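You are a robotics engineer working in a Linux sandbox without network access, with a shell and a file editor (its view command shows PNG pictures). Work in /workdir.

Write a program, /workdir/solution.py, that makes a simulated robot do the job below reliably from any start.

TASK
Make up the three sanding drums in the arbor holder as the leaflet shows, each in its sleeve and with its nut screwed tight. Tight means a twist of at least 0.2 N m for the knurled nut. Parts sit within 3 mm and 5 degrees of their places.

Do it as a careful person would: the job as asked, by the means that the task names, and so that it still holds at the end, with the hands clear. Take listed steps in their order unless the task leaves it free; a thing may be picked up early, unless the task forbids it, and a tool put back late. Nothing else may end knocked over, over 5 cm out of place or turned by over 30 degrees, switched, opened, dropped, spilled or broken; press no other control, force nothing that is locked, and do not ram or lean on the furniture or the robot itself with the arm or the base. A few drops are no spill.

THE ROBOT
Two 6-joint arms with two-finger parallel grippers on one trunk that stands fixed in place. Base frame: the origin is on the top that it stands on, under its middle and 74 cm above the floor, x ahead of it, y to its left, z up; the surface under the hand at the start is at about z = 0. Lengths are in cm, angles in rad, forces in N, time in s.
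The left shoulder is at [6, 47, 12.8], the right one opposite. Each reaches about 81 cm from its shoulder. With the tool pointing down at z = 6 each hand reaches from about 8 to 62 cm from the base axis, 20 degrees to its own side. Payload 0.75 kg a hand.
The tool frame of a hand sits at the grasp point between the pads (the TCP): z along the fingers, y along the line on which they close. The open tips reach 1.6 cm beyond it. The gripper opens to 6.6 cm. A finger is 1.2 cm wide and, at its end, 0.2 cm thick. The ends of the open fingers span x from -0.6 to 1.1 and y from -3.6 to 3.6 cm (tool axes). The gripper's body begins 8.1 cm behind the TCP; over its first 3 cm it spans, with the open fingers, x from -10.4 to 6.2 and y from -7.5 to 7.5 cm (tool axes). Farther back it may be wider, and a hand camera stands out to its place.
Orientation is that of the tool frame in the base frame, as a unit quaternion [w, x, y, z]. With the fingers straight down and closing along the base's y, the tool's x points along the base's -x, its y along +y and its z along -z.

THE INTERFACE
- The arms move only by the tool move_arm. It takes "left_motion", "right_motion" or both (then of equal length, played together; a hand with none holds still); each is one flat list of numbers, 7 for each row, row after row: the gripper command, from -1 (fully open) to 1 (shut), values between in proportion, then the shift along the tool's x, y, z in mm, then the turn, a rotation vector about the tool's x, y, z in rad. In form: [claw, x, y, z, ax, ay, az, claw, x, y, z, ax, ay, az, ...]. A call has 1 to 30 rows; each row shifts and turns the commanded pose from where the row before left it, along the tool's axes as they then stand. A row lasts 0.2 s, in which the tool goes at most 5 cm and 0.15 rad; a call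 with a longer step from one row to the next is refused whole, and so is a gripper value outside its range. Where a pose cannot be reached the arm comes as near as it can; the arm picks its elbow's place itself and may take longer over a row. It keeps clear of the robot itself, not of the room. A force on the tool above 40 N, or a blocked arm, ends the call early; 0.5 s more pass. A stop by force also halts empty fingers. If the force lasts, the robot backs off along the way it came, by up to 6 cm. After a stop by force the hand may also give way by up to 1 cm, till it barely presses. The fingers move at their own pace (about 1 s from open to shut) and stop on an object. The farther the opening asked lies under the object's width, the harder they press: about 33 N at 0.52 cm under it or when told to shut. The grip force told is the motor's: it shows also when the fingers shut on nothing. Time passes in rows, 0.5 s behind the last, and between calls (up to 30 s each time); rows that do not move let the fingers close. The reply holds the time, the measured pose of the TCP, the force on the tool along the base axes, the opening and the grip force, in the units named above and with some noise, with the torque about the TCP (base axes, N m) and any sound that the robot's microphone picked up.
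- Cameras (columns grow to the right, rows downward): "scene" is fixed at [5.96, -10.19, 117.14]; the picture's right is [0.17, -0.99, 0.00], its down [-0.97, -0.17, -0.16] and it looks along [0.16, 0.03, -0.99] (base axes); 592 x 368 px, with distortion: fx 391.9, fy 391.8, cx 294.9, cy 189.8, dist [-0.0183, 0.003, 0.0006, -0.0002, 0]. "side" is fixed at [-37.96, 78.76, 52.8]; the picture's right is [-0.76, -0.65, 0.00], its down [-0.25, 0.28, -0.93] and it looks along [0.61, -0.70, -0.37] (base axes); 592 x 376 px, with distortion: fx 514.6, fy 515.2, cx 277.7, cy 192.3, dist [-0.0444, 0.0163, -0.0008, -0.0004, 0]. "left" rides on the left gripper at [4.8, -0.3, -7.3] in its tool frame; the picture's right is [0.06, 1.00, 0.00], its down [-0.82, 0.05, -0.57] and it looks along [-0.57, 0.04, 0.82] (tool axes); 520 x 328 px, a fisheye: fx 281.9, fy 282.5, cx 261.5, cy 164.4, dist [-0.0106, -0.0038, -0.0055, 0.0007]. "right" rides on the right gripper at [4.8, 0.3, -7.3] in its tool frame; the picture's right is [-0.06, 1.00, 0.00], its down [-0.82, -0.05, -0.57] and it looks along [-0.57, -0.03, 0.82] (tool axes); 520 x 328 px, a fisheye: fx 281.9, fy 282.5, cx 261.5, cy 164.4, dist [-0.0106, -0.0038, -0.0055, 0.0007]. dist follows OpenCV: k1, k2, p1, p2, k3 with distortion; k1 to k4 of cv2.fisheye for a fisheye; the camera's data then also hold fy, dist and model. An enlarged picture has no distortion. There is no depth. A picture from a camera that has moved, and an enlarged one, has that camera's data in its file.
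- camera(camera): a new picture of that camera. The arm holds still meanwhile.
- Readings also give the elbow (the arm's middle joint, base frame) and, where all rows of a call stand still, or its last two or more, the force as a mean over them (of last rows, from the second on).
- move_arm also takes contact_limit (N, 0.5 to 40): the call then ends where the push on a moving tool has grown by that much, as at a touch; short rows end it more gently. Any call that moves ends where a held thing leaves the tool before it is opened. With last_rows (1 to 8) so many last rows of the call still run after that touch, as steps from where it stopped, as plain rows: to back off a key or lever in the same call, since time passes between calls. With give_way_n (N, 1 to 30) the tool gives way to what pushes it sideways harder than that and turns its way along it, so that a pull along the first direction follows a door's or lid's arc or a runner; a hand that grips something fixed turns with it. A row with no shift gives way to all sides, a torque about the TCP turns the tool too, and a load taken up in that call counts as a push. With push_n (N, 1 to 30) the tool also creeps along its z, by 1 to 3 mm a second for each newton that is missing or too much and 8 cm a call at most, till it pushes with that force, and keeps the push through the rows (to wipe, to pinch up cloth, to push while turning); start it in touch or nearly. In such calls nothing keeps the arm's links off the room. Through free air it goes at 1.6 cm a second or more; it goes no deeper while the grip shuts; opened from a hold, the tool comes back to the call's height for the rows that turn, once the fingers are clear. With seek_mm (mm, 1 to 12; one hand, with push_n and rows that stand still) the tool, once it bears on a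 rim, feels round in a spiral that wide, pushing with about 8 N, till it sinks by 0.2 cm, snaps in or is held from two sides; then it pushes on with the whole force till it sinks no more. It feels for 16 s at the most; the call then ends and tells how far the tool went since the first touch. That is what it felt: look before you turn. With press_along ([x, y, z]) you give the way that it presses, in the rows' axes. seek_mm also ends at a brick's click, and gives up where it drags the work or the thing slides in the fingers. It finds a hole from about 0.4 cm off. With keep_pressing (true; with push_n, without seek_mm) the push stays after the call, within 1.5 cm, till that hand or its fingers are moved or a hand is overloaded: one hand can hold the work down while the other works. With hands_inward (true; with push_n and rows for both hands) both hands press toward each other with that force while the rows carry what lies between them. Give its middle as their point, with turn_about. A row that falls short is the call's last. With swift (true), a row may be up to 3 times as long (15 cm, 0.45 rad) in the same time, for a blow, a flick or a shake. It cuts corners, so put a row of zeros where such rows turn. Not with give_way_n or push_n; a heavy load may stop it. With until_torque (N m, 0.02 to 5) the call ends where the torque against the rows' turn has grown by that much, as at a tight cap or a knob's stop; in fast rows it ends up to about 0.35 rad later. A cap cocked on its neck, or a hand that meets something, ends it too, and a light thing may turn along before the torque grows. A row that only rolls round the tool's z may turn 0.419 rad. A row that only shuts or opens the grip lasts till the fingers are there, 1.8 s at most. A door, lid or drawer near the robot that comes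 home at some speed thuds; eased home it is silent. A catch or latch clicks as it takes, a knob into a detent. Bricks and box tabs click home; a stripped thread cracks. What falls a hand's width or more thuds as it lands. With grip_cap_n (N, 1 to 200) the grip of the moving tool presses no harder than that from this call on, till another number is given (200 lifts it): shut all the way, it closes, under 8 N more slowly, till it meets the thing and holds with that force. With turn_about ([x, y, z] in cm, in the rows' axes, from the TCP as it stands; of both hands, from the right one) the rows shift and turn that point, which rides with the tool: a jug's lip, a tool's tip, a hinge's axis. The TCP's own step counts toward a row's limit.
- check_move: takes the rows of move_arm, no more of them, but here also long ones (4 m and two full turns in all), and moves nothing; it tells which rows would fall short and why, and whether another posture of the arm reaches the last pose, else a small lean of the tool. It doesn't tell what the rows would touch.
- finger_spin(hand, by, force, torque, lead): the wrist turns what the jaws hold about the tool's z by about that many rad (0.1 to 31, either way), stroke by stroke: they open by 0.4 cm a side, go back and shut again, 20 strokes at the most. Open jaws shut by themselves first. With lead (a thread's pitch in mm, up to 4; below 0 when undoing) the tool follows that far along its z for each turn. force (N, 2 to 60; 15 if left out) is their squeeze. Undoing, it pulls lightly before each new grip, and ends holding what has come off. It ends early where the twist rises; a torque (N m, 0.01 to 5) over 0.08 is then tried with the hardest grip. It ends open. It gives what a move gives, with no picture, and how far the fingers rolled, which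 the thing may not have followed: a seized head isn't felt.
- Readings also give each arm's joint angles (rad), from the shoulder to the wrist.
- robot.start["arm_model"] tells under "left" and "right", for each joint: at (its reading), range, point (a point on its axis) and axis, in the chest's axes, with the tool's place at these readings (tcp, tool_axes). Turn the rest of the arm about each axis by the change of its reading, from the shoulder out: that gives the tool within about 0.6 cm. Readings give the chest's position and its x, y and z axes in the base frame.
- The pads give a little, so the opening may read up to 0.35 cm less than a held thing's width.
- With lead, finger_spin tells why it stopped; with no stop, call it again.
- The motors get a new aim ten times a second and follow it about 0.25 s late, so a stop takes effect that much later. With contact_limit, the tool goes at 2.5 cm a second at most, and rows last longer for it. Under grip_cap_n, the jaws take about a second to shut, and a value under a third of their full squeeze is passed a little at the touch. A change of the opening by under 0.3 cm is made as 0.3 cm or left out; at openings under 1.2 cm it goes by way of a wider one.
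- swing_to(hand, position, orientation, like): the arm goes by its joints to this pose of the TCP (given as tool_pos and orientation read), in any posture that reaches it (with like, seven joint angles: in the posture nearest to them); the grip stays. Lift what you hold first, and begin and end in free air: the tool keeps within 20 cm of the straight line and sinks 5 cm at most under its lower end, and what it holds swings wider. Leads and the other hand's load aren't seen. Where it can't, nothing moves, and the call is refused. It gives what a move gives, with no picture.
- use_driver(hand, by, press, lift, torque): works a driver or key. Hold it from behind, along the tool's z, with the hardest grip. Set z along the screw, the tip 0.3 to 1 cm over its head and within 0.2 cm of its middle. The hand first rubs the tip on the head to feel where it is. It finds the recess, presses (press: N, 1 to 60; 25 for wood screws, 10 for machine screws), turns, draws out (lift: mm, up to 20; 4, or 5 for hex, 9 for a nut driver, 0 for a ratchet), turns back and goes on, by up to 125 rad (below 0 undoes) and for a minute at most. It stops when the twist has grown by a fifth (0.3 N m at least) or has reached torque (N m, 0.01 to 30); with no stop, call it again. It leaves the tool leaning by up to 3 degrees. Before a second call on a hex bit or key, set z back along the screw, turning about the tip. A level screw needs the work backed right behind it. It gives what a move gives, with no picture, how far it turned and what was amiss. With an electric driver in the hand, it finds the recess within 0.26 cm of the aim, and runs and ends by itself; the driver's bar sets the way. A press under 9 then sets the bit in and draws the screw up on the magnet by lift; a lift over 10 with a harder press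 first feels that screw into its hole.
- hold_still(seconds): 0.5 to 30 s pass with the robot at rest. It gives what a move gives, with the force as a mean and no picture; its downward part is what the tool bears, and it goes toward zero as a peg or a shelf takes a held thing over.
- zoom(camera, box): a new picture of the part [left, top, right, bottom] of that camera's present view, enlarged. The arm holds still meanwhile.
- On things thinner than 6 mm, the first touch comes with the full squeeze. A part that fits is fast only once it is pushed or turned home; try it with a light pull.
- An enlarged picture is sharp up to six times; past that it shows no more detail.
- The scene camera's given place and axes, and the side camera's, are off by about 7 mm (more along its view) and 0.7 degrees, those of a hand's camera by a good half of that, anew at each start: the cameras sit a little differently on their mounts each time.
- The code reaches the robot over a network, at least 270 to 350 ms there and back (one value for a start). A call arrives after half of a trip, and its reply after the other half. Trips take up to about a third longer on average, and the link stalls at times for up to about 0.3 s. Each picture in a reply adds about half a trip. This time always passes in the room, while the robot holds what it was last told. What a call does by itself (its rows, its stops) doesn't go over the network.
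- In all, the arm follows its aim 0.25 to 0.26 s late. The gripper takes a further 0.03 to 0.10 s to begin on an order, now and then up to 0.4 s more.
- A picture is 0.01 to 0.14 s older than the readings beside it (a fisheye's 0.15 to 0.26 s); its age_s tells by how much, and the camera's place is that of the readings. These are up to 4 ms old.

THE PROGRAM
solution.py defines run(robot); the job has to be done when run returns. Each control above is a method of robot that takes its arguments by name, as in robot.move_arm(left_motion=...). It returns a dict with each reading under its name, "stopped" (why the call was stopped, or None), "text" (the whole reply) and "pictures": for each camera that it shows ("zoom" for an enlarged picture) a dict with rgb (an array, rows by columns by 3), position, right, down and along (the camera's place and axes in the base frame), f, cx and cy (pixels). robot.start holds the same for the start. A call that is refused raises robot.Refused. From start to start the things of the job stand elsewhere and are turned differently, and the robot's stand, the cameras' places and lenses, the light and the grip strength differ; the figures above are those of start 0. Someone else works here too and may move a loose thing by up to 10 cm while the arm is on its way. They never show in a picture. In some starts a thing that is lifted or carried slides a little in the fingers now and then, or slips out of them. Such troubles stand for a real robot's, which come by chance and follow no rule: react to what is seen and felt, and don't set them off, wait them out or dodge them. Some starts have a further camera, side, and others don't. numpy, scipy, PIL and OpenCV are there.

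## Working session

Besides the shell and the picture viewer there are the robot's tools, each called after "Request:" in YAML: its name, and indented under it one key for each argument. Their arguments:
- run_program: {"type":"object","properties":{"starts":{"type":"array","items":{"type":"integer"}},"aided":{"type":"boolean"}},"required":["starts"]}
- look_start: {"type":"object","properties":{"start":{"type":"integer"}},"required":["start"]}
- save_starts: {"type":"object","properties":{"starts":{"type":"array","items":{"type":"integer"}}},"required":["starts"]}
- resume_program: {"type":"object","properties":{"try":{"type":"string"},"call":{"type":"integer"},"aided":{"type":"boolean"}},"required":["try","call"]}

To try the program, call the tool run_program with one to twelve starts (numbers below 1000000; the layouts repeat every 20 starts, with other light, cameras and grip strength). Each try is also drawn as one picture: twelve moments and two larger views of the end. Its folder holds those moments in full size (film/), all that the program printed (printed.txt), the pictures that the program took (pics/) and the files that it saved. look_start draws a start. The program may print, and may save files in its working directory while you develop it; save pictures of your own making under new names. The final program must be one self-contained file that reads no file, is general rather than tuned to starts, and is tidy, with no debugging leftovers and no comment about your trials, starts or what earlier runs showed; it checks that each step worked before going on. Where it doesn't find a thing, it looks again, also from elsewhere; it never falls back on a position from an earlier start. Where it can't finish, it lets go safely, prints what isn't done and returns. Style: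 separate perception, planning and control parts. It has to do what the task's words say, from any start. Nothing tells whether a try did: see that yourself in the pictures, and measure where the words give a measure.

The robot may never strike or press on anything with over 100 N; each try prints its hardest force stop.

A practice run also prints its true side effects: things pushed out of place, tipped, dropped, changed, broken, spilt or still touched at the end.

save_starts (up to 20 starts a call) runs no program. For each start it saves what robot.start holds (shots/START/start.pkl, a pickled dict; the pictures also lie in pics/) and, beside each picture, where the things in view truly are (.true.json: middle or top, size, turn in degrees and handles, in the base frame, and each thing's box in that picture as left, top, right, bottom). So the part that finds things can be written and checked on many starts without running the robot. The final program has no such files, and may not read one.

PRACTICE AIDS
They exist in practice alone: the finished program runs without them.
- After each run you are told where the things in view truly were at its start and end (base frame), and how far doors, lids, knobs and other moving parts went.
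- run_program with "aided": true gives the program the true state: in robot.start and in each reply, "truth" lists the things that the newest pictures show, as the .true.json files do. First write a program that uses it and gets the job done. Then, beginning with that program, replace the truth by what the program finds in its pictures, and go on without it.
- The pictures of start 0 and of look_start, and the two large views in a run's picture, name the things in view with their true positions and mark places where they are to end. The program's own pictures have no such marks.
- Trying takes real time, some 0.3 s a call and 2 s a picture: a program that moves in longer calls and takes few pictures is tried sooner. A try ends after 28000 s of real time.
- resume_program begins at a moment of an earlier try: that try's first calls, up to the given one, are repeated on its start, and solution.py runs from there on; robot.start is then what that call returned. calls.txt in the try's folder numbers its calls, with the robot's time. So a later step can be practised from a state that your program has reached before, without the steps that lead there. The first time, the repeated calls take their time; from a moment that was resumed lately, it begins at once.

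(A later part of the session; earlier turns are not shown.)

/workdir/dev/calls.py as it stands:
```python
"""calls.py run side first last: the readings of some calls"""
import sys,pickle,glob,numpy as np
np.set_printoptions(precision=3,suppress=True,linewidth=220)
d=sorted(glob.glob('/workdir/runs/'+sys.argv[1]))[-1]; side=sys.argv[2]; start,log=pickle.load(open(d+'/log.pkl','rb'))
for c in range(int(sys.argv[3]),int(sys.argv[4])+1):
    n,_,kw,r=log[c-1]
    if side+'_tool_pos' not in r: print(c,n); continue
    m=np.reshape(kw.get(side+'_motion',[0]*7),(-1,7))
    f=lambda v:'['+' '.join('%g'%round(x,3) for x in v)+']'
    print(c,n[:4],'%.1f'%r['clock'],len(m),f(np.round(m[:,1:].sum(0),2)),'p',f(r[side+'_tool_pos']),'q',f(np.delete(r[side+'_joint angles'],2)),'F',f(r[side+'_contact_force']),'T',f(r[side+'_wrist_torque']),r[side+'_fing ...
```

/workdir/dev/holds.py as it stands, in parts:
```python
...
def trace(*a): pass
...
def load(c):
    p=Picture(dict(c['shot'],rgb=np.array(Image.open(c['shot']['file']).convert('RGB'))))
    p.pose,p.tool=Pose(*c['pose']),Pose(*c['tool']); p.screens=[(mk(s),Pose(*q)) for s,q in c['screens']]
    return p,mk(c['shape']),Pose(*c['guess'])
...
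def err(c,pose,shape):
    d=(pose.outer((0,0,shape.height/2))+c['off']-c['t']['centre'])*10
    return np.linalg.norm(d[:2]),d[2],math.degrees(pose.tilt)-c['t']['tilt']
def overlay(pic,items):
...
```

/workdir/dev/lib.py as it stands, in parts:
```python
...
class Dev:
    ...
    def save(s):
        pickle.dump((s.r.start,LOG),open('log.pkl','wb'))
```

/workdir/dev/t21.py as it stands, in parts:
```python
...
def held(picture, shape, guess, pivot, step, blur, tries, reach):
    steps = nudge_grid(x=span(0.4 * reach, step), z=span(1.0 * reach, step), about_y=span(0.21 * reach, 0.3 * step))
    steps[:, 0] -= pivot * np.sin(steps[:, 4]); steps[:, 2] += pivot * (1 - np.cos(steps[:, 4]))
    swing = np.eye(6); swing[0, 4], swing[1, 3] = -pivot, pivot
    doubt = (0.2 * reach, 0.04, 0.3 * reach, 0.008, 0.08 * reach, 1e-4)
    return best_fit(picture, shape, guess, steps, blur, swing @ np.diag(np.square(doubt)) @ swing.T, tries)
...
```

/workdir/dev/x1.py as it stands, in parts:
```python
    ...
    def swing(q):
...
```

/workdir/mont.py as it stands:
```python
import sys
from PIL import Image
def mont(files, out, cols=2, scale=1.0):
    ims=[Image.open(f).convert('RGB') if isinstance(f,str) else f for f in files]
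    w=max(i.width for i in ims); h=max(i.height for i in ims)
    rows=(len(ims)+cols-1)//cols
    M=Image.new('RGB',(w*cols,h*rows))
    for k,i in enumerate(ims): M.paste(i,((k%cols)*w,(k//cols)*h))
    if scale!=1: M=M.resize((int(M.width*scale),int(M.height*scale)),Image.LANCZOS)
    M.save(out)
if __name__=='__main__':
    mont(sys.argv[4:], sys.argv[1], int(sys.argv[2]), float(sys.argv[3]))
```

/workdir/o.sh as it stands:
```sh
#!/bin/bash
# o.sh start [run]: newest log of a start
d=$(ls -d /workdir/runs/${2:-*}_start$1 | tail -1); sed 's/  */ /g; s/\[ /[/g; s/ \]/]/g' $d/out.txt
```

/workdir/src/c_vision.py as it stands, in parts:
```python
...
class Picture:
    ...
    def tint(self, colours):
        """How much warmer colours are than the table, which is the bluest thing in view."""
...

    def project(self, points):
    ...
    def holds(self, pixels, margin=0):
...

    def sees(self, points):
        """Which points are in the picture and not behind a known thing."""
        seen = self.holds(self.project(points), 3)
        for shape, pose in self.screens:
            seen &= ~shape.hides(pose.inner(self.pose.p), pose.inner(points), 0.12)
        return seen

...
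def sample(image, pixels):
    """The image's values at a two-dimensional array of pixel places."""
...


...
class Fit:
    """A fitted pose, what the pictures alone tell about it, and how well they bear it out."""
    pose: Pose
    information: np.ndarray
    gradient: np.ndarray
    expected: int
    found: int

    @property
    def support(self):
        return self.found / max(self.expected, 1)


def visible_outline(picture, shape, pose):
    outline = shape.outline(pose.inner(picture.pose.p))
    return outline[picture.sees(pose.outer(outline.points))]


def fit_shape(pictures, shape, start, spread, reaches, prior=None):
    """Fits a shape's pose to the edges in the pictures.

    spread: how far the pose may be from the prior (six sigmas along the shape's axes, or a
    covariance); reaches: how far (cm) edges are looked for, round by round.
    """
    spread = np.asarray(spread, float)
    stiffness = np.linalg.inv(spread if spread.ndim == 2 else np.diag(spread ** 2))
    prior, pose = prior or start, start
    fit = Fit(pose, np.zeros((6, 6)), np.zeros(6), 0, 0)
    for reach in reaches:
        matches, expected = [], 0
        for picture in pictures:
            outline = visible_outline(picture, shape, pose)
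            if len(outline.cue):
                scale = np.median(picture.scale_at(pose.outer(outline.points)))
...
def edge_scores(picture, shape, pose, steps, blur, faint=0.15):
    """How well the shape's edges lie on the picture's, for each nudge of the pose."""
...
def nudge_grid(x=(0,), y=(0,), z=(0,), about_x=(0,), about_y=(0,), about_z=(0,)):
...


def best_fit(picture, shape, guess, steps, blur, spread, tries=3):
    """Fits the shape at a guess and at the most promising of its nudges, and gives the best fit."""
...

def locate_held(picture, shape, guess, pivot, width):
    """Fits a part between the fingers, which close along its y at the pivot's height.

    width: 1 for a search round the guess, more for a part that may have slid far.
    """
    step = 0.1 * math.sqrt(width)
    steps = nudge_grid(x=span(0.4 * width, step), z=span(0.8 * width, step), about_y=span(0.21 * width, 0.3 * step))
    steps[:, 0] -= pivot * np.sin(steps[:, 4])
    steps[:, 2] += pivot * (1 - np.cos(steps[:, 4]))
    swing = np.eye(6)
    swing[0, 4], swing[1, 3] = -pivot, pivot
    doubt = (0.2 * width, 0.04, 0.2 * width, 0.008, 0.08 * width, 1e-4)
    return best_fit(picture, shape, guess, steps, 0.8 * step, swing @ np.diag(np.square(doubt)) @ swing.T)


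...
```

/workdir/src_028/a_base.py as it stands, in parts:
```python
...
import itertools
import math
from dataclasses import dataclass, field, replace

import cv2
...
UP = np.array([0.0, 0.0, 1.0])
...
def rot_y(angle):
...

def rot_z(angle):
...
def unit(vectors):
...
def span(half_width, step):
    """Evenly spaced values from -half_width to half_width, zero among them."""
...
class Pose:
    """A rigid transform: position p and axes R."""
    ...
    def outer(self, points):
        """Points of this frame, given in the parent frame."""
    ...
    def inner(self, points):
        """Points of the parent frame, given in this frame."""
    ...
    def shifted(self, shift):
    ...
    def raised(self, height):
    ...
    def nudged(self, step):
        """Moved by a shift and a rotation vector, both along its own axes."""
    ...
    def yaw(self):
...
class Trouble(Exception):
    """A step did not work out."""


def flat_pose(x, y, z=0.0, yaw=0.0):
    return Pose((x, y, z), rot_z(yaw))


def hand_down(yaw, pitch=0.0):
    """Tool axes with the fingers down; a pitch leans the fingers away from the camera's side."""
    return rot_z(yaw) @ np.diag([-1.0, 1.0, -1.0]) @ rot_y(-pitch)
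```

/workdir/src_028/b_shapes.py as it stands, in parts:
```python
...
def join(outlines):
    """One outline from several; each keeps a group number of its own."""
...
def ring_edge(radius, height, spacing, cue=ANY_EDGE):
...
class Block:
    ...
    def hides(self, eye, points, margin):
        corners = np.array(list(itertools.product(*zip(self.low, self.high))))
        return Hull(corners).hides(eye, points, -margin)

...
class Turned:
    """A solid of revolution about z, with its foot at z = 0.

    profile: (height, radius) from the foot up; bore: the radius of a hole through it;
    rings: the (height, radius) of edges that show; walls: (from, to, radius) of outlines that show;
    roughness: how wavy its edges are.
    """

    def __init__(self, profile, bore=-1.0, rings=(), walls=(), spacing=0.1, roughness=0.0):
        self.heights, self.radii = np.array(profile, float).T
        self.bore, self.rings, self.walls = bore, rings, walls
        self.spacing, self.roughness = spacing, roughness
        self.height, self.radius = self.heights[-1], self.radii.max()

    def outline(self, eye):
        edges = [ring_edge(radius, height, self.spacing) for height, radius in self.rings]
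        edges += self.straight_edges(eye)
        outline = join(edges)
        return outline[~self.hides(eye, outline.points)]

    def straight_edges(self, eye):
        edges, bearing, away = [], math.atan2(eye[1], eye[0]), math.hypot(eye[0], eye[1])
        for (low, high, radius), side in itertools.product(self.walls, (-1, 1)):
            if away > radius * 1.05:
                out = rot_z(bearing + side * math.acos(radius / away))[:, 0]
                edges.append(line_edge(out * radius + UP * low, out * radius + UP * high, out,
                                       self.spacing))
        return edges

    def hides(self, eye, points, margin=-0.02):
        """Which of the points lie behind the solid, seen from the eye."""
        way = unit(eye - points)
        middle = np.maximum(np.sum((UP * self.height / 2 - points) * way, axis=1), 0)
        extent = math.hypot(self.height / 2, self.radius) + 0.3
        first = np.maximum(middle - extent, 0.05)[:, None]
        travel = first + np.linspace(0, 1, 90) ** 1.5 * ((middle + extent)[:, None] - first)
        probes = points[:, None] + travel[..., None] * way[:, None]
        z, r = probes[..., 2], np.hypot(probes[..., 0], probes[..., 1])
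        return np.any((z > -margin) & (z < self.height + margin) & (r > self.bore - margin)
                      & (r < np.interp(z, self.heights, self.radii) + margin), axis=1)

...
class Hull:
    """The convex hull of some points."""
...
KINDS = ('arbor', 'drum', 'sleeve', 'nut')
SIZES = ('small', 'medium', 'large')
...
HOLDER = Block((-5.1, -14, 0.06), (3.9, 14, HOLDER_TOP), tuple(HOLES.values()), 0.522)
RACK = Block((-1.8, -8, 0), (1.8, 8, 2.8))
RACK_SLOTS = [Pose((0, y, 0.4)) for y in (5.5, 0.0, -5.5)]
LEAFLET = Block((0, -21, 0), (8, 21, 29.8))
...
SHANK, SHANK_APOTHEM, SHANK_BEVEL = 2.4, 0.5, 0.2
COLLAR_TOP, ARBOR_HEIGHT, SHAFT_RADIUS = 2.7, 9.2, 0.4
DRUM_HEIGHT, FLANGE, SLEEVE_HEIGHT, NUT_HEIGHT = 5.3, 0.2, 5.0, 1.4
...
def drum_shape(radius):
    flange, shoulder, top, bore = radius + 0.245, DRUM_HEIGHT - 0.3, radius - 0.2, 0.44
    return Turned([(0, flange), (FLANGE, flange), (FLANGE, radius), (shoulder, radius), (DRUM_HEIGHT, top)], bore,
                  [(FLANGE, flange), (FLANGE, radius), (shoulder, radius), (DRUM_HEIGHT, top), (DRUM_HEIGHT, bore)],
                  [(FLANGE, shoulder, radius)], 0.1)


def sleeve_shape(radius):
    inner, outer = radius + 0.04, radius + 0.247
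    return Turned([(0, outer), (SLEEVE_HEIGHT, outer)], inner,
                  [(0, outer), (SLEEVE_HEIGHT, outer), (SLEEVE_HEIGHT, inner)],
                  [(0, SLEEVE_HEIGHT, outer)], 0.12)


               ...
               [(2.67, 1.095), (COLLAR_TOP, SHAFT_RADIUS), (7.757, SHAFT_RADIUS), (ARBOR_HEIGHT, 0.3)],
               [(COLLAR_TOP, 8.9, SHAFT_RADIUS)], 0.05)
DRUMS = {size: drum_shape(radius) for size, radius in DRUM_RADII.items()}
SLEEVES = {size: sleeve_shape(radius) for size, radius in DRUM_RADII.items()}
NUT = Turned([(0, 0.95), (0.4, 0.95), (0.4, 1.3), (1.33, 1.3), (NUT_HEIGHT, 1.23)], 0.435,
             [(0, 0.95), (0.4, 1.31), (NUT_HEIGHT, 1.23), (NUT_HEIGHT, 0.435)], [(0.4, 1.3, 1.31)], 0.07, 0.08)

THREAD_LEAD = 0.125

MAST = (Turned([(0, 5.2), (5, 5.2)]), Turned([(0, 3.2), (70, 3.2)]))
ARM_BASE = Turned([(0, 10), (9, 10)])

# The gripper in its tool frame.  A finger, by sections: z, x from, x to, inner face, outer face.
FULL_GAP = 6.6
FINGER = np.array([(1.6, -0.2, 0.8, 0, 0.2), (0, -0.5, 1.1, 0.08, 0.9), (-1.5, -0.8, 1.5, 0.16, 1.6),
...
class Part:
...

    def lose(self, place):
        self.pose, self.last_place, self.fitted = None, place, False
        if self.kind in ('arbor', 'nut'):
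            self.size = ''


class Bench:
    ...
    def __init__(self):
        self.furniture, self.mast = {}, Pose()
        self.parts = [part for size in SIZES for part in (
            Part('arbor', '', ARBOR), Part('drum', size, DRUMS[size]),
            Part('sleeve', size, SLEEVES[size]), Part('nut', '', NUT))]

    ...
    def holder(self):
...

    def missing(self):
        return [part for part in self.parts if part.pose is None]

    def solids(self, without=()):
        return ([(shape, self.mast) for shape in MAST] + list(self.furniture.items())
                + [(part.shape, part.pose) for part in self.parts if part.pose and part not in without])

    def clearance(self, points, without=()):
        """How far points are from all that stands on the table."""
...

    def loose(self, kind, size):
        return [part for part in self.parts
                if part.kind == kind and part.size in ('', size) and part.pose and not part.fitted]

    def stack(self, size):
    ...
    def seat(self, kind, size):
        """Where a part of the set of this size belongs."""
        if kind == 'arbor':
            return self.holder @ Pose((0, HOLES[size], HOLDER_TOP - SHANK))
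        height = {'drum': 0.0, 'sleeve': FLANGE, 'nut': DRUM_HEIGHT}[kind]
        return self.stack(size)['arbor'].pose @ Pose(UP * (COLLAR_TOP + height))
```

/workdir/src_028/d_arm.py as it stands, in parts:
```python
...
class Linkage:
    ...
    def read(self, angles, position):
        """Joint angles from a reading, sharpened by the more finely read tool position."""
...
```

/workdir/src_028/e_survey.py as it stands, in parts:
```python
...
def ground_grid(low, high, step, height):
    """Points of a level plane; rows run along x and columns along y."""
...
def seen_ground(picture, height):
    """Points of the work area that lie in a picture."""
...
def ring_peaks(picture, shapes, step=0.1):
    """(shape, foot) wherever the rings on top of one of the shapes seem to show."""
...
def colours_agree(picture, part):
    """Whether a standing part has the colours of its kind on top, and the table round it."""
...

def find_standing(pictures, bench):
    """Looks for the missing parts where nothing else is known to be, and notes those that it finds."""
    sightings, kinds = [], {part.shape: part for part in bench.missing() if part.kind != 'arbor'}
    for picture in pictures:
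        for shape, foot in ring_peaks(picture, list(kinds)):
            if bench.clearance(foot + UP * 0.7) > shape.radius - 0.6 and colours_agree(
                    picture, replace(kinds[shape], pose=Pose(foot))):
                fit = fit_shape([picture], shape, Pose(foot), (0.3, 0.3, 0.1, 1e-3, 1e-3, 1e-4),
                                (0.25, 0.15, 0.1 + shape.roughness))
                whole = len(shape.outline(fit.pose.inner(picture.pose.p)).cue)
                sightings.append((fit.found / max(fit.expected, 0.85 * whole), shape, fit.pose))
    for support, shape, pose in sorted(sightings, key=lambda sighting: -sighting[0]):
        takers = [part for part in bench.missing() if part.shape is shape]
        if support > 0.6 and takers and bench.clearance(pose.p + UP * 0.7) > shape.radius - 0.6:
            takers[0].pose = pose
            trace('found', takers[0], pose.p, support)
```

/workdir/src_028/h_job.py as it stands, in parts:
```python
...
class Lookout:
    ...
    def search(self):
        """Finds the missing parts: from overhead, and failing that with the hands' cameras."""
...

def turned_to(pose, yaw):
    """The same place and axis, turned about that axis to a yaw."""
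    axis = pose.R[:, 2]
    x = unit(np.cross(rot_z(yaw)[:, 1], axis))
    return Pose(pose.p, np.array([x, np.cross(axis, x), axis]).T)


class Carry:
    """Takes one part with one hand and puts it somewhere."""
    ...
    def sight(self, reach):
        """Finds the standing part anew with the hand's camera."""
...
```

```bash
cd /workdir && cat > dev/t22.py <<'E'
exec(open('/workdir/dev/t21.py').read().split("for cfg in")[0])
cfg=eval(sys.argv[2]); ims=[]
for c,(pic,shape,_),g in zip(cs,L,G):
    f=held(pic,shape,g,c['pivot'],*cfg); e=err(c,f.pose,shape)
    if abs(e[2])>2.1 or abs(e[1])>2.5 or f.support<0.8:
        print(c['run'],c['call'],np.round(e,1),round(f.support,2),f.expected); ims.append(overlay(pic,[(shape,f.pose)]))
for i,im in enumerate(ims[:8]): im.save('/tmp/h%d.png'%i)
E
python3 dev/t22.py sleeve "(0.1,0.05,6,1)"; python3 mont.py /tmp/m.png 3 1 /tmp/h[0-5].png
```

```text
028_start15 410 [ 0.8 -1.4  0.4] 0.67 135
028_start17 416 [ 1.4 -0.7  0.2] 0.75 161
028_start19 306 [ 0.9 -7.6  2.3] 0.24 202
028_start40 398 [0.8 0.2 2.4] 0.55 238
028_start44 337 [ 1.5 -3.7  2.4] 0.66 65
028_start5 361 [  1.2 -16.9  -0.6] 0.24 402
```

View /tmp/m.png

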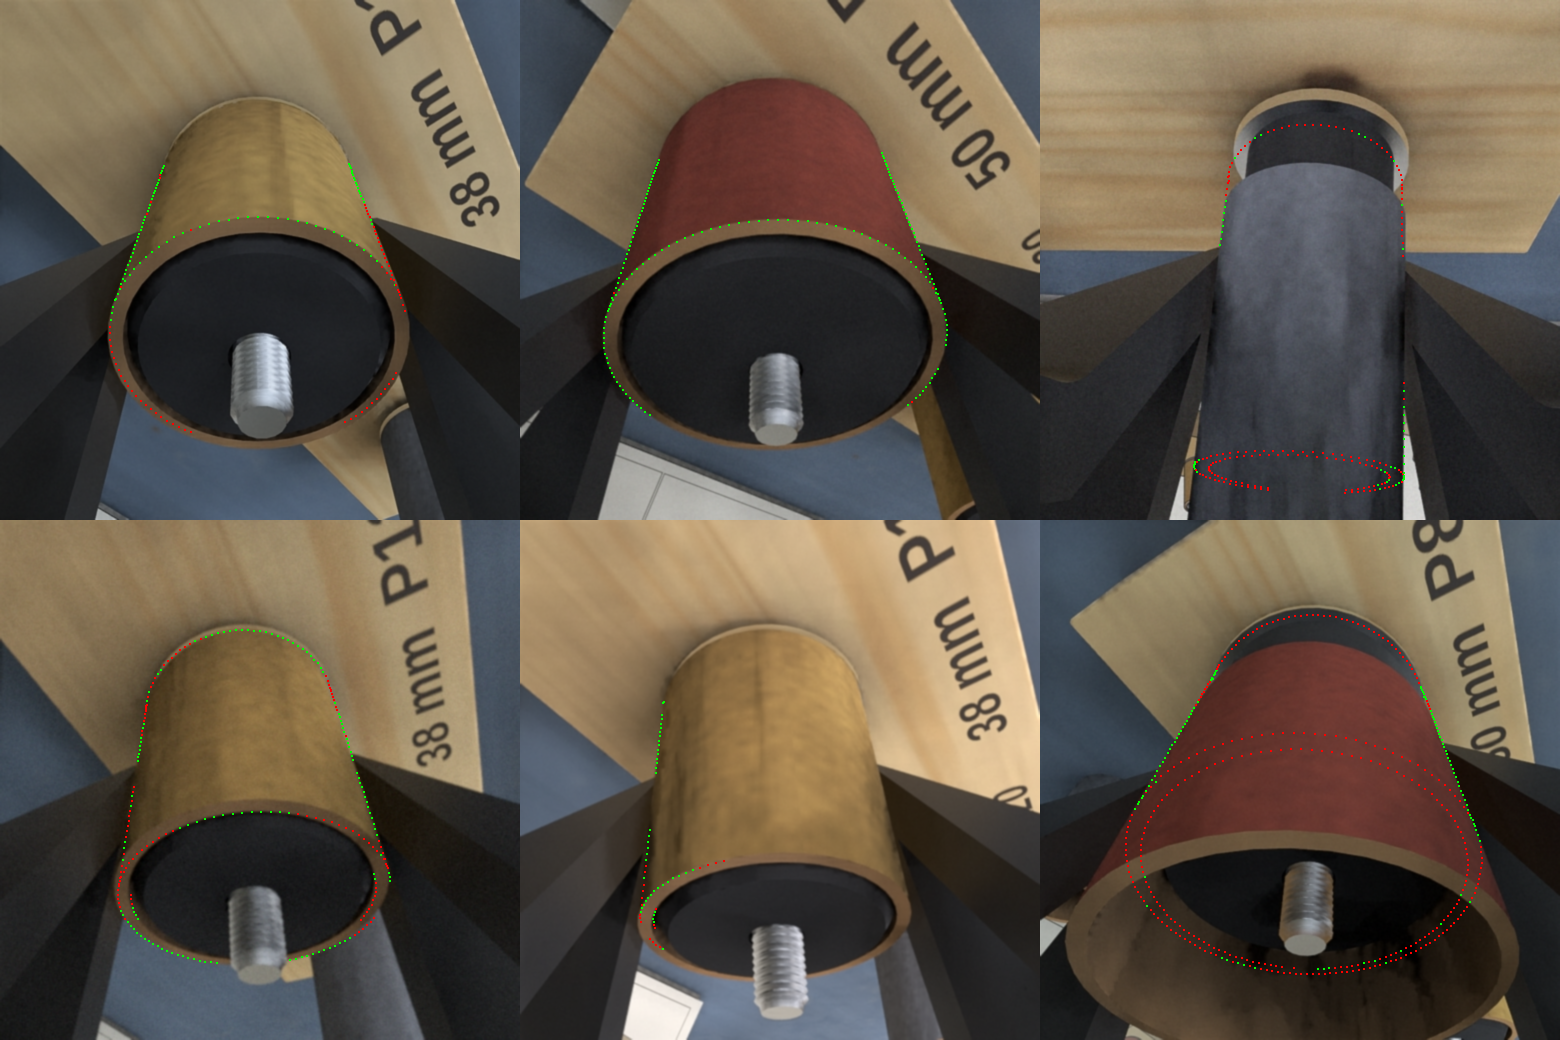

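```bash
cd /workdir && cat > /tmp/q.py <<'E'
import pickle,glob,re,collections
for d in sorted(glob.glob('/workdir/runs/028_*')+glob.glob('/workdir/runs/026_*')):
    try: s,log=pickle.load(open(d+'/log.pkl','rb'))
    except Exception as e: continue
    c=collections.Counter(); first={}
    for k,(n,_,kw,r) in enumerate(log):
        t=r.get('text','')
        for line in t.split('\n'):
            if re.match(r'^(left|right|chest|clock)[_ :]',line): continue
            key=re.sub(r'[-\d.]+','#',line)[:110]
            c[key]+=1; first.setdefault(key,k)
    print(d.split('/')[-1],len(log))
    for key,n in c.items():
        if n<40 and not re.search('picture|Picture|enlarged',key): print('    ',n,first[key],key)
E
python3 /tmp/q.py | head -120 | cut -c1-150
```

```text
026_start10 743
     33 4 taken
     5 553 stopped in row # (left hand): the held thing left the tool; the commanded pose is now the measured one
026_start11 696
     32 4 taken
     6 558 stopped in row # (right hand): the held thing left the tool; the commanded pose is now the measured one
026_start12 721
     32 4 taken
     5 530 stopped in row # (left hand): the held thing left the tool; the commanded pose is now the measured one
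026_start13 1107
     34 4 taken
     5 540 stopped in row # (right hand): the held thing left the tool; the commanded pose is now the measured one
026_start14 767
     35 4 taken
     4 696 stopped in row # (left hand): the held thing left the tool; the commanded pose is now the measured one
026_start4 920
     33 4 taken
     4 573 stopped in row # (left hand): the held thing left the tool; the commanded pose is now the measured one
     2 879 stopped in row # (right hand): the held thing left the tool; the commanded pose is now the measured one
026_start5 55
     15 4 taken
     18 5 # times; it has an f, cx and cy of its own
026_start6 1084
     33 4 taken
     3 595 stopped in row # (left hand): the held thing left the tool; the commanded pose is now the measured one
026_start7 1067
     36 4 taken
     2 793 stopped in row # (right hand): the held thing left the tool; the commanded pose is now the measured one
026_start8 697
     33 4 taken
     5 554 stopped in row # (left hand): the held thing left the tool; the commanded pose is now the measured one
028_start15 1025
     36 4 taken
     1 359 stopped in row # (right hand): the held thing left the tool; the commanded pose is now the measured one
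028_start16 107
     24 4 taken
     24 5 # times; it has an f, cx and cy of its own
028_start17 2055
     35 4 taken
028_start18 1133
     34 4 taken
028_start19 311
     30 4 taken
028_start40 1024
     34 4 taken
028_start41 853
     32 4 taken
028_start42 153
     25 4 taken
     1 114 stopped in row # (left hand): the held thing left the tool; the commanded pose is now the measured one
028_start43 1234
     34 4 taken
028_start44 1214
     34 4 taken
028_start46 347
     31 4 taken
028_start5 1010
     34 4 taken
```

```bash
cd /workdir && cat > /tmp/q.py <<'E'
import pickle,glob,re,collections
for d in sorted(glob.glob('/workdir/runs/028_*')+glob.glob('/workdir/runs/026_*')):
    try: s,log=pickle.load(open(d+'/log.pkl','rb'))
    except Exception as e: continue
    ks=[k for k,e in enumerate(log) if re.search('reach|short',e[3].get('text',''))]
    if ks:
        t=log[ks[0]][3]['text']; print(d.split('/')[-1],len(log),len(ks),ks[:8],[l[:330] for l in t.split('\n') if re.search('reach|short',l)])
E
python3 /tmp/q.py | head -40; ./o.sh 17 028 | grep -n "=====\|SCREWED\|TROUBLE" | cut -c1-200 | tail -12
```

```text
026_start6 1084 1 [574] ["left hand out of reach, approached as far as the arm can: row 1 (row 1: the arm can't take that pose from this posture; short by 0.0 cm and 0.07 rad)"]
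028_start43 1234 5 [974, 1068, 1070, 1078, 1090] ["left hand out of reach, approached as far as the arm can: row 1 (row 1: the arm can't take that pose from this posture; short by 0.0 cm and 0.087 rad)"]
028_start46 347 12 [288, 289, 290, 291, 292, 293, 294, 295] ["left hand out of reach, approached as far as the arm can: row 7 (row 7: the arm would meet the robot's body; short by 0.6 cm and 0.0 rad)"]
400:[654 1031s] ===== nut large right 0.000 None 0.023
420:[684 1078s] ===== tighten large nut right
532:[901 1409s] SCREWED [0.19 0.19 0.2 0.2 0.23 0.23] [-0.04 0.03 -0.01]
533:[901 1409s] ===== nut medium right 0.000 None 0.116
552:[932 1453s] ===== tighten medium nut right
728:[1316 2035s] SCREWED [0.15 0.15 0.15 0.15 0.15 0.16 0.16 0.17 0.18 0.21 0.23] [0.05 0.05 0.04]
729:[1316 2035s] TROUBLE the medium nut does not screw home
730:[1320 2040s] ===== tighten medium nut right
906:[1715 2641s] SCREWED [0.13 0.15 0.15 0.16 0.17 0.18 0.19 0.19 0.19 0.19 0.2 0.2 0.2 0.2 0.2 0.2 0.21 0.21] [0.05 0.04 0.04]
907:[1715 2641s] TROUBLE the medium nut does not screw home
908:[1719 2646s] ===== tighten medium nut right
1062:[2053 3158s] SCREWED [0. 0.18 0.19 0.19 0.19 0.19 0.19 0.2 0.2 0.2 0.2 0.2 0.21 0.21 0.23 0.23] [0.03 0.05 0.04]
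```

```bash
cd /workdir && python3 dev/calls.py 028_start43 left 968 978 | cut -c1-200; python3 dev/calls.py 028_start43 left 1064 1072 | cut -c1-200; python3 - <<'E'
import pickle
s,log=pickle.load(open('/workdir/runs/028_start43/log.pkl','rb'))
print(s['arm_model']['left']['range'])
for k in (973,974,975,1067,1068): print(k,log[k][2],log[k][3]['left_joint angles'])
E
```

```text
968 move 1475.7 3 [-6.76 2.87 20.65 -0.01 -0.01 -0] p [21.72 2.6 13.17] q [1.223 0.368 1.389 0.016 1.319 2.712] F [0.5 -2.1 1.4] T [-0.01 0.05 0.02] 4.45 0.1 
969 move 1477.0 2 [-1.3 -0.21 18.68 0 0 -0] p [21.72 2.65 11.72] q [1.223 0.37 1.435 0.016 1.264 2.71] F [0.9 0.3 1.9] T [0.02 0.03 0.07] 4.45 0.0 
970 move 1478.0 1 [-0.29 -0.28 4.6 -0 -0.01 -0] p [21.73 2.57 11.26] q [1.223 0.377 1.442 0.016 1.25 2.709] F [-0.7 0.3 1.5] T [0.07 0.05 0.06] 4.45 0.1 
971 zoom
972 move 1480.5 3 [0 0 0 0 0 0] p [21.77 2.78 10.94] q [1.222 0.382 1.443 0.016 1.257 2.709] F [0.3 1.2 2.3] T [0.11 0.03 0.06] 2.46 27.2 
973 move 1481.8 2 [-2.02 0.88 4.55 -0 -0 -0] p [21.8 2.69 10.92] q [1.222 0.38 1.445 0.016 1.25 2.709] F [1.2 -0.8 7.3] T [0.1 0.13 0.1] 2.46 27.2 
974 move 1483.6 5 [0 0 0 0 0 1.9] p [23.06 2.02 10.94] q [1.206 0.384 1.442 0.007 1.199 0.834] F [8.8 -18.5 -0.1] T [0.1 -0.12 0.4] 2.15 27.1 
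975 move 1486.4 1 [0 0 0 0 0 0] p [23.73 2.01 11.14] q [1.196 0.384 1.438 0.002 1.192 0.829] F [1.5 0.4 0.4] T [-0.03 0.03 0.01] 4.41 0.1 
976 move 1487.4 1 [-23.31 -0.2 -13.48 0.05 -0.07 -0.05] p [23.92 2.26 11.12] q [1.197 0.332 1.529 -0.021 1.077 0.894] F [2.1 -4.6 -0.1] T [-0.01 0.04 -0.01] 4.41 0.2 
977 move 1490.3 10 [-5.57 -6.48 -65.98 0.05 -0.04 0] p [23.38 3.31 17.33] q [1.204 0.215 1.496 -0.031 1.173 0.904] F [-0.1 -0.8 -2.8] T [0 -0.06 -0.04] 4.41 0.0 
978 move 1493.0 9 [17.24 -7.44 30.32 -0.02 0.12 0.77] p [21.61 2.76 14.9] q [1.236 0.295 1.449 -0.01 1.25 0.154] F [-0.4 1.2 -0.7] T [-0.03 -0.08 0.04] 4.41 0.1 
1064 move 1619.4 3 [0 0 0 0 0 0] p [21.6 3.49 11.59] q [1.22 0.344 1.48 0.017 1.244 2.822] F [-0.7 0 0.7] T [0 0 0.03] 2.42 26.8 
1065 move 1621.3 5 [-7.8 19.05 3.1 0.02 0.07 -0.06] p [21.24 3.85 11.63] q [1.23 0.265 1.606 0 1.094 2.915] F [7.9 -9.3 -0.2] T [-0.1 0.08 -0.11] 2.42 26.9 
1066 move 1622.6 1 [0 0 0 0 0 0] p [20.38 3.86 11.61] q [1.248 0.264 1.609 0.003 1.105 2.918] F [3.5 -4.8 -0.7] T [-0.04 -0.09 -0.07] 4.45 1.2 
1067 move 1623.7 1 [-0.69 -3.8 2.17 0.05 0.08 -0.05] p [20.26 3.93 11.41] q [1.264 0.218 1.695 -0.037 0.986 3.004] F [1.5 -5.4 -0.3] T [-0.01 0.01 -0.03] 4.45 0.4 
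1068 move 1626.3 9 [9.55 -1.54 -60.96 0.01 0.06 0.01] p [19.77 4.99 16.95] q [1.271 0.105 1.665 -0.044 1.079 3.011] F [0.4 0.7 -1.4] T [-0.04 -0.04 0.03] 4.45 0.0 
1069 move 1627.7 25 [-14.55 -17.58 34.54 -0.11 0.09 2.81] p [19.71 5.12 17.02] q [1.279 0.072 1.717 -0.065 1.012 3.054] F [1.8 -4.2 0.6] T [-0.04 0.04 0.01] 4.45 0.0 
1070 move 1628.8 1 [0 0 0 0 0 0] p [19.71 5.13 17.02] q [1.279 0.072 1.717 -0.065 1.012 3.056] F [2.3 -4.4 -0.3] T [0.01 0.03 -0.04] 4.45 0.1 
1071 move 1629.8 7 [0 0 0 0 0 -2.77] p [19.54 5.1 16.99] q [1.279 0.068 1.723 -0.056 1.007 3.056] F [1 -5.1 0.6] T [0.08 -0.04 -0.05] 4.45 0.0 
1072 move 1630.9 1 [0 0 0 0 0 0.15] p [19.53 5.13 16.98] q [1.279 0.068 1.723 -0.056 1.007 2.915] F [0.7 -3.6 -0.4] T [0.03 0.01 0.03] 4.45 0.0 
[[-3.05433, 3.05433], [-1.81514, 1.22173], [0.0, 0.0], [0.03491, 3.10669], [-3.05433, 3.05433], [-1.8326, 2.19911], [-3.05433, 3.05433]]
973 {'left_motion': [1.0, 0.0, 0.0, 0.0, 0.0, 0.0, 0.38, 1.0, 0.0, 0.0, 0.0, 0.0, 0.0, 0.38, 1.0, 0.0, 0.0, 0.0, 0.0, 0.0, 0.38, 1.0, 0.0, 0.0, 0.0, 0.0, 0.0, 0.38, 1.0, 0.0, 0.0, 0.0, 0.0, 0.0, 0.38]} [1.206, 0.384, 0.0, 1.442, 0.007, 1.199, 0.834]
974 {'left_motion': [-0.3333333333333335, 0.0, 0.0, 0.0, 0.0, 0.0, 0.0], 'grip_cap_n': 200} [1.196, 0.384, 0.0, 1.438, 0.002, 1.192, 0.829]
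975 {'left_motion': [-0.3333333333333335, -23.308694160610216, -0.2046448633526089, -13.476779986350014, 0.05416368069418374, -0.07439654768536254, -0.05307850444849025]} [1.197, 0.332, 0.0, 1.529, -0.021, 1.077, 0.894]
1067 {'left_motion': [-0.3333333333333335, 1.5763513734363157, -0.33376080708667816, -8.546853959065086, 0.0041922349263263286, 0.018547847196203667, 4.8894111910447546e-05, -0.3333333333333335, 1.5763513734362233, -0.3337608070866439, -8.54685395906501, 0.004192234926326261, 0.018547847196203372, 4.889411191050818e-05, -0.3333333333333335, 1.5763513734363515, -0.3337608070866807, -8.546853959065132, 0.0041922349263262765, 0.018547847196203334, 4.889411191042512e-05, -0.3333333333333335, 0.8599392943930456, -0.0990293444051226, -5.880337219333855, -0.00045666904378858397, 5.1859972395450496e-05, 0.0008281098046384977, -0.3333333333333335, 0.7706411167152473, -0.07522337150843832, -5.9127026424644775, -0.0004631361783186927, 5.3809459650895274e-05, 0.0008443405676479875, -0.3333333333333335, 0.8491437537752883, -0.10427783045025998, -5.870641378928381, -0.000426265899891289, 5.385359441119319e-05, 0.0008490984051467512, -0.3333333333333335, 0.7584510502626036, -0.08042471884237332, -5.902257547700027, -0.0004313239135975804, 5.5453484741131965e-05, 0.0008644106604825048, -0.3333333333333335, 0.8395510394525028, -0.10432627314707807, -5.860495443903088, -0.0003959475458939536, 5.503825587716649e-05, 0.0008691556922160882, -0.3333333333333335, 0.7473165121735609, -0.08038876874123314, -5.891067318406894, -0.0003996762344275356, 5.6291923056875123e-05, 0.0008834383833258038]} [1.271, 0.105, 0.0, 1.665, -0.044, 1.079, 3.011]
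1068 {'left_motion': [-0.3333333333333335, -10.308541811628588, 4.212400929233371, 6.73356592133611, 0.04931709725460804, 0.060286998233720086, -0.05446806744711269, -0.3333333333333335, 1.3314733266044652, -0.7109609652725715, 1.3608446729891077, -0.003589691556854665, -0.009647325032690128, 0.1241976951512384, -0.3333333333333335, 1.219576568268221, -0.8680286580108877, 1.360101696014175, -0.004827203240418833, -0.009092422398590877, 0.12422837151182034, -0.3333333333333335, 1.089282260773485, -1.0085784643021496, 1.3594251524497505, -0.0059807684827033825, -0.008379972136753202, 0.12425959527465599, -0.3333333333333335, 0.9429290179350541, -1.1304647550199396, 1.3588153979439022, -0.007030491371536463, -0.007522451202299337, 0.1242913586401403, -0.3333333333333335, 0.7831055806462011, -1.2318632790463582, 1.3582727916334982, -0.007958303258062663, -0.006534827000152592, 0.12432365370258826, -0.3333333333333335, 0.6126076437783676, -1.3113004704379367, 1.3577976986983313, -0.008748271427698838, -0.005434293116061023, 0.12435647245191982, -0.3333333333333335, 0.43439120566131884, -1.367677060099131, 1.3573904929148537, -0.009386869962167055, -0.004239967222662431, 0.12438980677535665, -0.3333333333333335, 0.2515231803077793, -1.4002855701841697, 1.3570515592083832, -0.009863208219336067, -0.002972556518980959, 0.12442364845915535, -0.3333333333333335, 0.06713006536888991, -1.40882136440979, 1.3567812961988646, -0.01016921311069584, -0.0016539966057029212, 0.12445798919035346, -0.3333333333333335, -0.11565450041259381, -1.393387029323637, 1.3565801187322013, -0.010299762172713663, -0.0003070701374553612, 0.12449282055854738, -0.3333333333333335, -0.2937424286911152, -1.3544899688152223, 1.35644846039679, -0.010252765293568224, 0.0010449880800311277, 0.12452813405769338,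 -0.3333333333333335, -0.4641432463526357, -1.2930332051223414, 1.3563867760182167, -0.010029193855455885, 0.0023788926707243273, 0.12456392108792864, -0.3333333333333335, -0.6240146583367031, -1.210299492533455, 1.3563955441238706, -0.009633056969020172, 0.003671708981133472, 0.12460017295741434, -0.3333333333333335, -0.7707107479492272, -1.1079289630436064, 1.3564752693821556, -0.00907132539434955, 0.004901247151948303, 0.12463688088421074, -0.3333333333333335, -0.901826983703568, -0.9878906345224276, 1.3566264849993024, -0.008353804646438328, 0.006046442188193875, 0.12467403599816133, -0.3333333333333335, -1.0152412457877549, -0.85244821954177, 1.3568497550791268, -0.007492959656348613, 0.007087713517611969, 0.12471162934280762, -0.3333333333333335, -1.1091501433954862, -0.7041207749896382, 1.3571456769363035, -0.00650369418745099, 0.008007297908695752, 0.12474965187732451, -0.3333333333333335, -1.1820999657177078, -0.5456388270874907, 1.3575148833563446, -0.0054030889749134324, 0.008789550106034515, 0.12478809447847504, -0.3333333333333335, -1.2330116934148831, -0.3798966916478935, 1.3579580448063906, -0.004210103252947828, 0.009421206122356345, 0.12482694794258223, -0.3333333333333335, -1.261199592705333, -0.20990178364861817, 1.3584758715801135, -0.0029452449465044157, 0.009891604793274998, 0.12486620298753254, -0.3333333333333335, -1.2663830194102863, -0.03872177196429147, 1.359069115881656, -0.0016302153219274265, 0.010192863940208524, 0.12490585025478537, -0.3333333333333335, -1.248691173744862, 0.1305695170041941, 1.3597385738409926, -0.000287534306052988, 0.010320008285989349, 0.124945880311414, -0.3333333333333335, -1.2086606665384638, 0.29494651014675854, 1.360485087455644, 0.0010598470112769638, 0.01027104711214542, 0.12498628365215615, -0.3333333333333335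, 1.7162932257399448, -1.7051251780783163, -3.4306899761384164, -0.0019443589233694527, -0.0068867601695279815, -0.0003844233508710741]} [1.279, 0.072, 0.0, 1.717, -0.065, 1.012, 3.054]
```

```bash
cd /workdir && python3 - <<'E'
import re
def edit(f,*pairs):
    t=open(f).read()
    for a,b in pairs:
        assert t.count(a)==1,(f,t.count(a),a)
        t=t.replace(a,b)
    open(f,'w').write(t)

edit('src/a_base.py',
("import math\n","import math\nfrom contextlib import suppress\n"),
('''    """A step did not work out."""
''','''    """A step did not work out."""


class Impasse(Exception):
    """The job can't go on."""
'''),
('''def hand_down(''','''def turned_to(pose, yaw):
    """The same place and axis, turned about that axis till its y lies as that of a level frame at this yaw."""
    axis = pose.R[:, 2]
    x = unit(np.cross(rot_z(yaw)[:, 1], axis))
    return Pose(pose.p, np.array([x, np.cross(axis, x), axis]).T)


def hand_down('''))

edit('src/b_shapes.py',
("return Hull(corners).hides(eye, points, -margin)","return Hull(corners).hides(eye, points, margin)"),
('''    rings: the (height, radius) of edges that show; walls: (from, to, radius) of outlines that show;
    roughness: how wavy its edges are.
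    """

    def __init__(self, profile, bore=-1.0, rings=(), walls=(), spacing=0.1, roughness=0.0):
        self.heights, self.radii = np.array(profile, float).T
        self.bore, self.rings, self.walls = bore, rings, walls
''','''    rings: the (height, radius) of edges that show; under: of those that show from below alone;
    walls: (from, to, radius) of outlines that show; roughness: how wavy its edges are.
    """

    def __init__(self, profile, bore=-1.0, rings=(), under=(), walls=(), spacing=0.1, roughness=0.0):
        self.heights, self.radii = np.array(profile, float).T
        self.bore, self.rings, self.under, self.walls = bore, rings, under, walls
'''),
('''        self.height, self.radius = self.heights[-1], self.radii.max()

    def outline(self, eye):
        edges = [ring_edge(radius, height, self.spacing) for height, radius in self.rings]
        edges += self.straight_edges(eye)
        outline = join(edges)
''','''        self.height, self.radius = self.heights[-1], self.radii.max()
        self.middle = UP * self.height / 2
        self.surface = np.array([rot_z(k * math.pi / 4) @ (r, 0, z) for k in range(8) for z, r in profile])

    def resting(self, tilt):
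        """The pose in which it rests on z = 0 at a tilt, with its middle over the origin."""
        pose = Pose(R=rot_y(tilt)) @ Pose(-self.middle)
        return pose.raised(-pose.outer(self.surface)[:, 2].min())

    def lying(self):
        return min((self.resting(math.pi / 2 + slope) for slope in span(0.15, 0.005)),
                   key=lambda pose: pose.outer(self.middle)[2])

    def outline(self, eye):
        rings = [*self.rings, *(ring for ring in self.under if eye[2] < ring[0])]
        outline = join([ring_edge(radius, height, self.spacing) for height, radius in rings] + self.straight_edges(eye))
'''),
("np.sum((UP * self.height / 2 - points) * way, axis=1)","np.sum((self.middle - points) * way, axis=1)"),
("extent = math.hypot(self.height / 2, self.radius) + 0.3","extent = math.hypot(self.height / 2, self.radius) + max(0.3, margin)"),
("                  [(FLANGE, shoulder, radius)], 0.1)","                  [(0, flange), (0, bore)], [(FLANGE, shoulder, radius)], 0.1)"),
("                  [(0, SLEEVE_HEIGHT, outer)], 0.12)","                  [(0, inner)], [(0, SLEEVE_HEIGHT, outer)], 0.12)"),
("               [(COLLAR_TOP, 8.9, SHAFT_RADIUS)], 0.05)","               [(SHANK, 1.095)], [(COLLAR_TOP, 8.9, SHAFT_RADIUS)], 0.05)"),
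("(NUT_HEIGHT, 0.435)], [(0.4, 1.3, 1.31)], 0.07, 0.08)\n\nTHREAD_LEAD = 0.125\n",
 """(NUT_HEIGHT, 0.435)],
             [(0, 0.435), (0.4, 0.95)], [(0.4, 1.3, 1.31)], 0.07, 0.08)
CORES = {SLEEVES[size]: DRUMS[size] for size in SIZES}

# How far a part goes in or on, from where it meets what takes it; a nut, till it rests on its thread.
LEAD_IN = {'arbor': SHANK, 'drum': ARBOR_HEIGHT - COLLAR_TOP, 'sleeve': DRUM_HEIGHT - FLANGE, 'nut': 0.48}
THREAD_START, THREAD_LEAD = 0.72, 0.125
SEAT_PLAY = 0.25
"""),
("Turned([(0, 3.2), (70, 3.2)])","Turned([(0, 4.2), (70, 4.2)])"),
('''    def lose(self, place):
        self.pose, self.last_place, self.fitted = None, place, False
        if self.kind in ('arbor', 'nut'):
            self.size = ''

''','''    @property
    def fallen(self):
        return self.pose is not None and self.pose.tilt > 0.5

    def lose(self, place):
        self.pose, self.last_place, self.fitted = None, place, False
        if self.kind in ('arbor', 'nut'):
            self.size = ''


@dataclass
class Berth:
    """A place for a part: its pose there, how deep it goes in or on, and the set that it then belongs to."""
    pose: Pose
    depth: float = 0.0
    size: str = ''

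    def height_of(self, pose):
        return self.pose.inner(pose.p)[2]

    def has(self, pose):
        """Whether a part at this pose is in the berth."""
        return np.linalg.norm(self.pose.inner(pose.p)[:2]) < 0.5 and -1.0 < self.height_of(pose) < SEAT_PLAY + 0.1

'''),
("self.furniture, self.mast = {}, Pose()","self.furniture, self.mast, self.slots = {}, Pose(), []"),
('''    def missing(self):''','''    def furnish(self, holder, rack, leaflet):
        """Takes in the furniture; the arbors are expected in the rack."""
        self.furniture = {HOLDER: holder, RACK: rack, LEAFLET: leaflet}
        self.slots = [Berth(rack @ slot, SHANK) for slot in RACK_SLOTS]
        for arbor, slot in zip([part for part in self.parts if part.kind == 'arbor'], self.slots):
            arbor.pose = slot.pose

    def note(self, part, pose):
        """Takes in where a part was seen; one that is on its seat is fitted."""
        for berth in self.berths(part):
            if berth.has(pose) and berth.size:
                part.size, part.fitted, part.mishaps = berth.size, True, []
            elif berth.has(pose):
                berth.pose = Pose(pose.p)
        part.pose = pose

    def missing(self):'''),
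("""        return ([(shape, self.mast) for shape in MAST] + list(self.furniture.items())
""","""        return (list(self.furniture.items()) + [(shape, self.mast) for shape in MAST]
"""),
('''    def loose(self''','''    def depth_of(self, part):
        """How far a part must be lifted to come out of, or off, what it stands in or on."""
        heights = np.arange(0, 9, 0.1)
        return heights[np.argmax(self.clearance(part.pose.p + heights[:, None] * UP, [part]) > 0)]

    def loose(self'''),
('''Pose(UP * (COLLAR_TOP + height))
''','''Pose(UP * (COLLAR_TOP + height))

    def berth(self, kind, size):
        return Berth(self.seat(kind, size).raised(THREAD_START if kind == 'nut' else 0.0), LEAD_IN[kind], size)

    def free_slots(self, part):
        return [slot for slot in self.slots
                if part.kind == 'arbor' and self.clearance(slot.pose.p + UP * 6, [part]) > 1]

    def berths(self, part):
        """All places off the table that are ready for a part."""
        return self.free_slots(part) + [self.berth(part.kind, size) for size in SIZES if part.size in ('', size)
                                        and len(self.stack(size)) == KINDS.index(part.kind)]
'''))

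edit('src/c_vision.py',
('''    def sees(self, points):
        """Which points are in the picture and not behind a known thing."""
        seen = self.holds(self.project(points), 3)
        for shape, pose in self.screens:
            seen &= ~shape.hides(pose.inner(self.pose.p), pose.inner(points), 0.12)
''','''    def sees(self, points, ignored=None):
        """Which points are in the picture and not behind a known thing."""
        seen = self.holds(self.project(points), 3)
        for shape, pose in self.screens:
            if shape is not ignored:
                seen &= ~shape.hides(pose.inner(self.pose.p), pose.inner(points), 0.12)
'''),
("return outline[picture.sees(pose.outer(outline.points))]\n",'''return outline[picture.sees(pose.outer(outline.points), CORES.get(shape))]


def certainty(picture, shape, fit, least):
    """A fit's support, taken as smaller where less than this share of the shape is in sight."""
    return fit.found / max(fit.expected, least * len(shape.outline(fit.pose.inner(picture.pose.p)).cue), 1)
'''),
('''    steps = nudge_grid(x=span(0.4 * width, step), z=span(0.8 * width, step)''','''    steps = nudge_grid(x=span(0.4 * width, step), z=span(width, step)'''),
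("doubt = (0.2 * width, 0.04, 0.2 * width,","doubt = (0.2 * width, 0.04, 0.3 * width,"),
("steps, 0.8 * step, swing @ np.diag(np.square(doubt)) @ swing.T)","steps, 0.5 * step, swing @ np.diag(np.square(doubt)) @ swing.T, 6)"),
('''def locate_held(''','''def locate_in_berth(picture, shape, berth):
    """Fits a part that is in its berth, or part of the way in."""
    steps = nudge_grid(x=span(0.3, 0.1), y=span(0.3, 0.1), z=np.arange(-0.8, berth.depth, 0.1))
    return best_fit(picture, shape, berth.pose, steps, 0.06, (0.15, 0.15, 2.0, 0.02, 0.02, 1e-4), 5)


def locate_resting(picture, shape, guesses, reach):
    """Fits a part that rests on the table, any way up, within reach of one of the guesses."""
    step, starts = max(0.08, reach / 12), []
    shifts = nudge_grid(x=span(reach, step), y=span(reach, step))
    for guess in guesses:
        steps = shifts @ np.kron(np.eye(2), guess.R)
        scores = edge_scores(picture, shape, guess, steps, step)
        starts.append((scores.max(), guess.nudged(steps[scores.argmax()])))
    fits = []
    for _, start in sorted(starts, key=lambda entry: -entry[0])[:8]:
        axes = np.kron(np.eye(2), start.R)
        spread = axes.T @ np.diag(np.square((0.5, 0.5, 0.2, 0.01, 0.01, 0.1))) @ axes
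        fits.append(fit_shape([picture], shape, start, spread, np.maximum((0.3, 0.15, 0.08, 0.05), shape.roughness)))
    return max(fits, key=lambda fit: certainty(picture, shape, fit, 0.7))


def locate_held('''))

t=open('src/e_survey.py').read()
t=t[:t.index('def find_standing(')]+'''def standing_sightings(picture, bench):
    """(certainty, shape, pose) of missing parts that seem to stand upright on the table."""
    sightings, kinds = [], {part.shape: part for part in bench.missing() if part.kind != 'arbor'}
    for shape, foot in ring_peaks(picture, list(kinds)):
        if bench.clearance(foot + UP * 0.7) > shape.radius - 0.6 and colours_agree(
                picture, replace(kinds[shape], pose=Pose(foot))):
            fit = fit_shape([picture], shape, Pose(foot), (0.3, 0.3, 0.1, 1e-3, 1e-3, 1e-4),
                            (0.25, 0.15, 0.1 + shape.roughness))
            sightings.append((certainty(picture, shape, fit, 0.85), shape, fit.pose))
    return sightings


def stray_spots(picture, bench, step=0.25):
    """Points of the table in front of which something unknown shows."""
    ground = seen_ground(picture, 0.0)[:, :2]
    if len(ground) < 20:
        return []
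    grid = ground_grid(ground.min(0), ground.max(0) + 1, step, 0.0)
    pixels = picture.project(grid)
    odd = (picture.tint(sample(picture.colours, pixels)) > 0.09) & picture.holds(pixels)
    for shape, pose in bench.solids() + picture.screens:
        odd[odd.copy()] = ~shape.hides(pose.inner(picture.pose.p), pose.inner(grid[odd]), 0.6)
    _, _, sizes, centres = cv2.connectedComponentsWithStats(np.uint8(odd))
    return [grid[round(row), round(column)] for (column, row), area in zip(centres[1:], sizes[1:, 4] * step ** 2)
            if 2.0 < area < 80]


def resting_sightings(picture, bench):
    """(certainty, shape, pose) of missing parts that seem to rest on the table, any way up."""
    sightings, eye = [], picture.pose.p
    shapes = {part.shape: part.kind for part in bench.missing()}
    for spot, (shape, kind) in itertools.product(stray_spots(picture, bench), shapes.items()):
        lying = shape.lying()
        families = [[Pose(R=rot_z(k * math.pi / 24)) @ lying for k in range(48)], [shape.resting(0.0)]]
        if kind in ('drum', 'nut'):
            families.append([shape.resting(math.pi)])
        for stances in families:
            place = spot + (eye - spot) * (1, 1, 0) * stances[0].outer(shape.middle)[2] / eye[2]
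            fit = locate_resting(picture, shape, [stance.shifted(place) for stance in stances], 1.8)
            sightings.append((certainty(picture, shape, fit, 0.7), shape, fit.pose))
            trace('   resting', kind, fit.pose, sightings[-1][0])
    return sightings


def note_sightings(sightings, bench):
    """Gives missing parts the free places on the table at which they were seen, the surest first."""
    for sureness, shape, pose in sorted(sightings, key=lambda sighting: -sighting[0]):
        takers = [part for part in bench.missing() if part.shape is shape]
        room = bench.clearance(pose.outer(shape.middle) * (1, 1, 0) + UP * 0.7)
        if sureness > 0.6 and takers and room > shape.radius - 0.6:
            takers[0].pose = pose
            trace('found', takers[0], pose, sureness)


def note_berthed(picture, bench):
    """Looks for the missing parts in the rack and on the holder."""
    for part in bench.missing():
        fits = [locate_in_berth(picture, part.shape, berth) for berth in bench.berths(part)]
        for fit in fits:
            trace('   berthed', part, fit.pose, certainty(picture, part.shape, fit, 0.7))
            if part.pose is None and certainty(picture, part.shape, fit, 0.7) > 0.72:
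                bench.note(part, fit.pose)
'''
open('src/e_survey.py','w').write(t)
E
grep -n "Block\b\|\.hides(" src/*.py | head -20
```

```text
src/b_shapes.py:53:class Block:
src/b_shapes.py:82:        return Hull(corners).hides(eye, points, margin)
src/b_shapes.py:117:        return outline[~self.hides(eye, outline.points)]
src/b_shapes.py:175:        return outline[~ARBOR.hides(eye, outline.points, 0.03)]
src/b_shapes.py:197:HOLDER = Block((-5.1, -14, 0.06), (3.9, 14, HOLDER_TOP), tuple(HOLES.values()), 0.522)
src/b_shapes.py:198:RACK = Block((-1.8, -8, 0), (1.8, 8, 2.8))
src/b_shapes.py:200:LEAFLET = Block((0, -21, 0), (8, 21, 29.8))
src/c_vision.py:55:                seen &= ~shape.hides(pose.inner(self.pose.p), pose.inner(points), 0.12)
src/e_survey.py:154:        odd[odd.copy()] = ~shape.hides(pose.inner(picture.pose.p), pose.inner(grid[odd]), 0.6)
```

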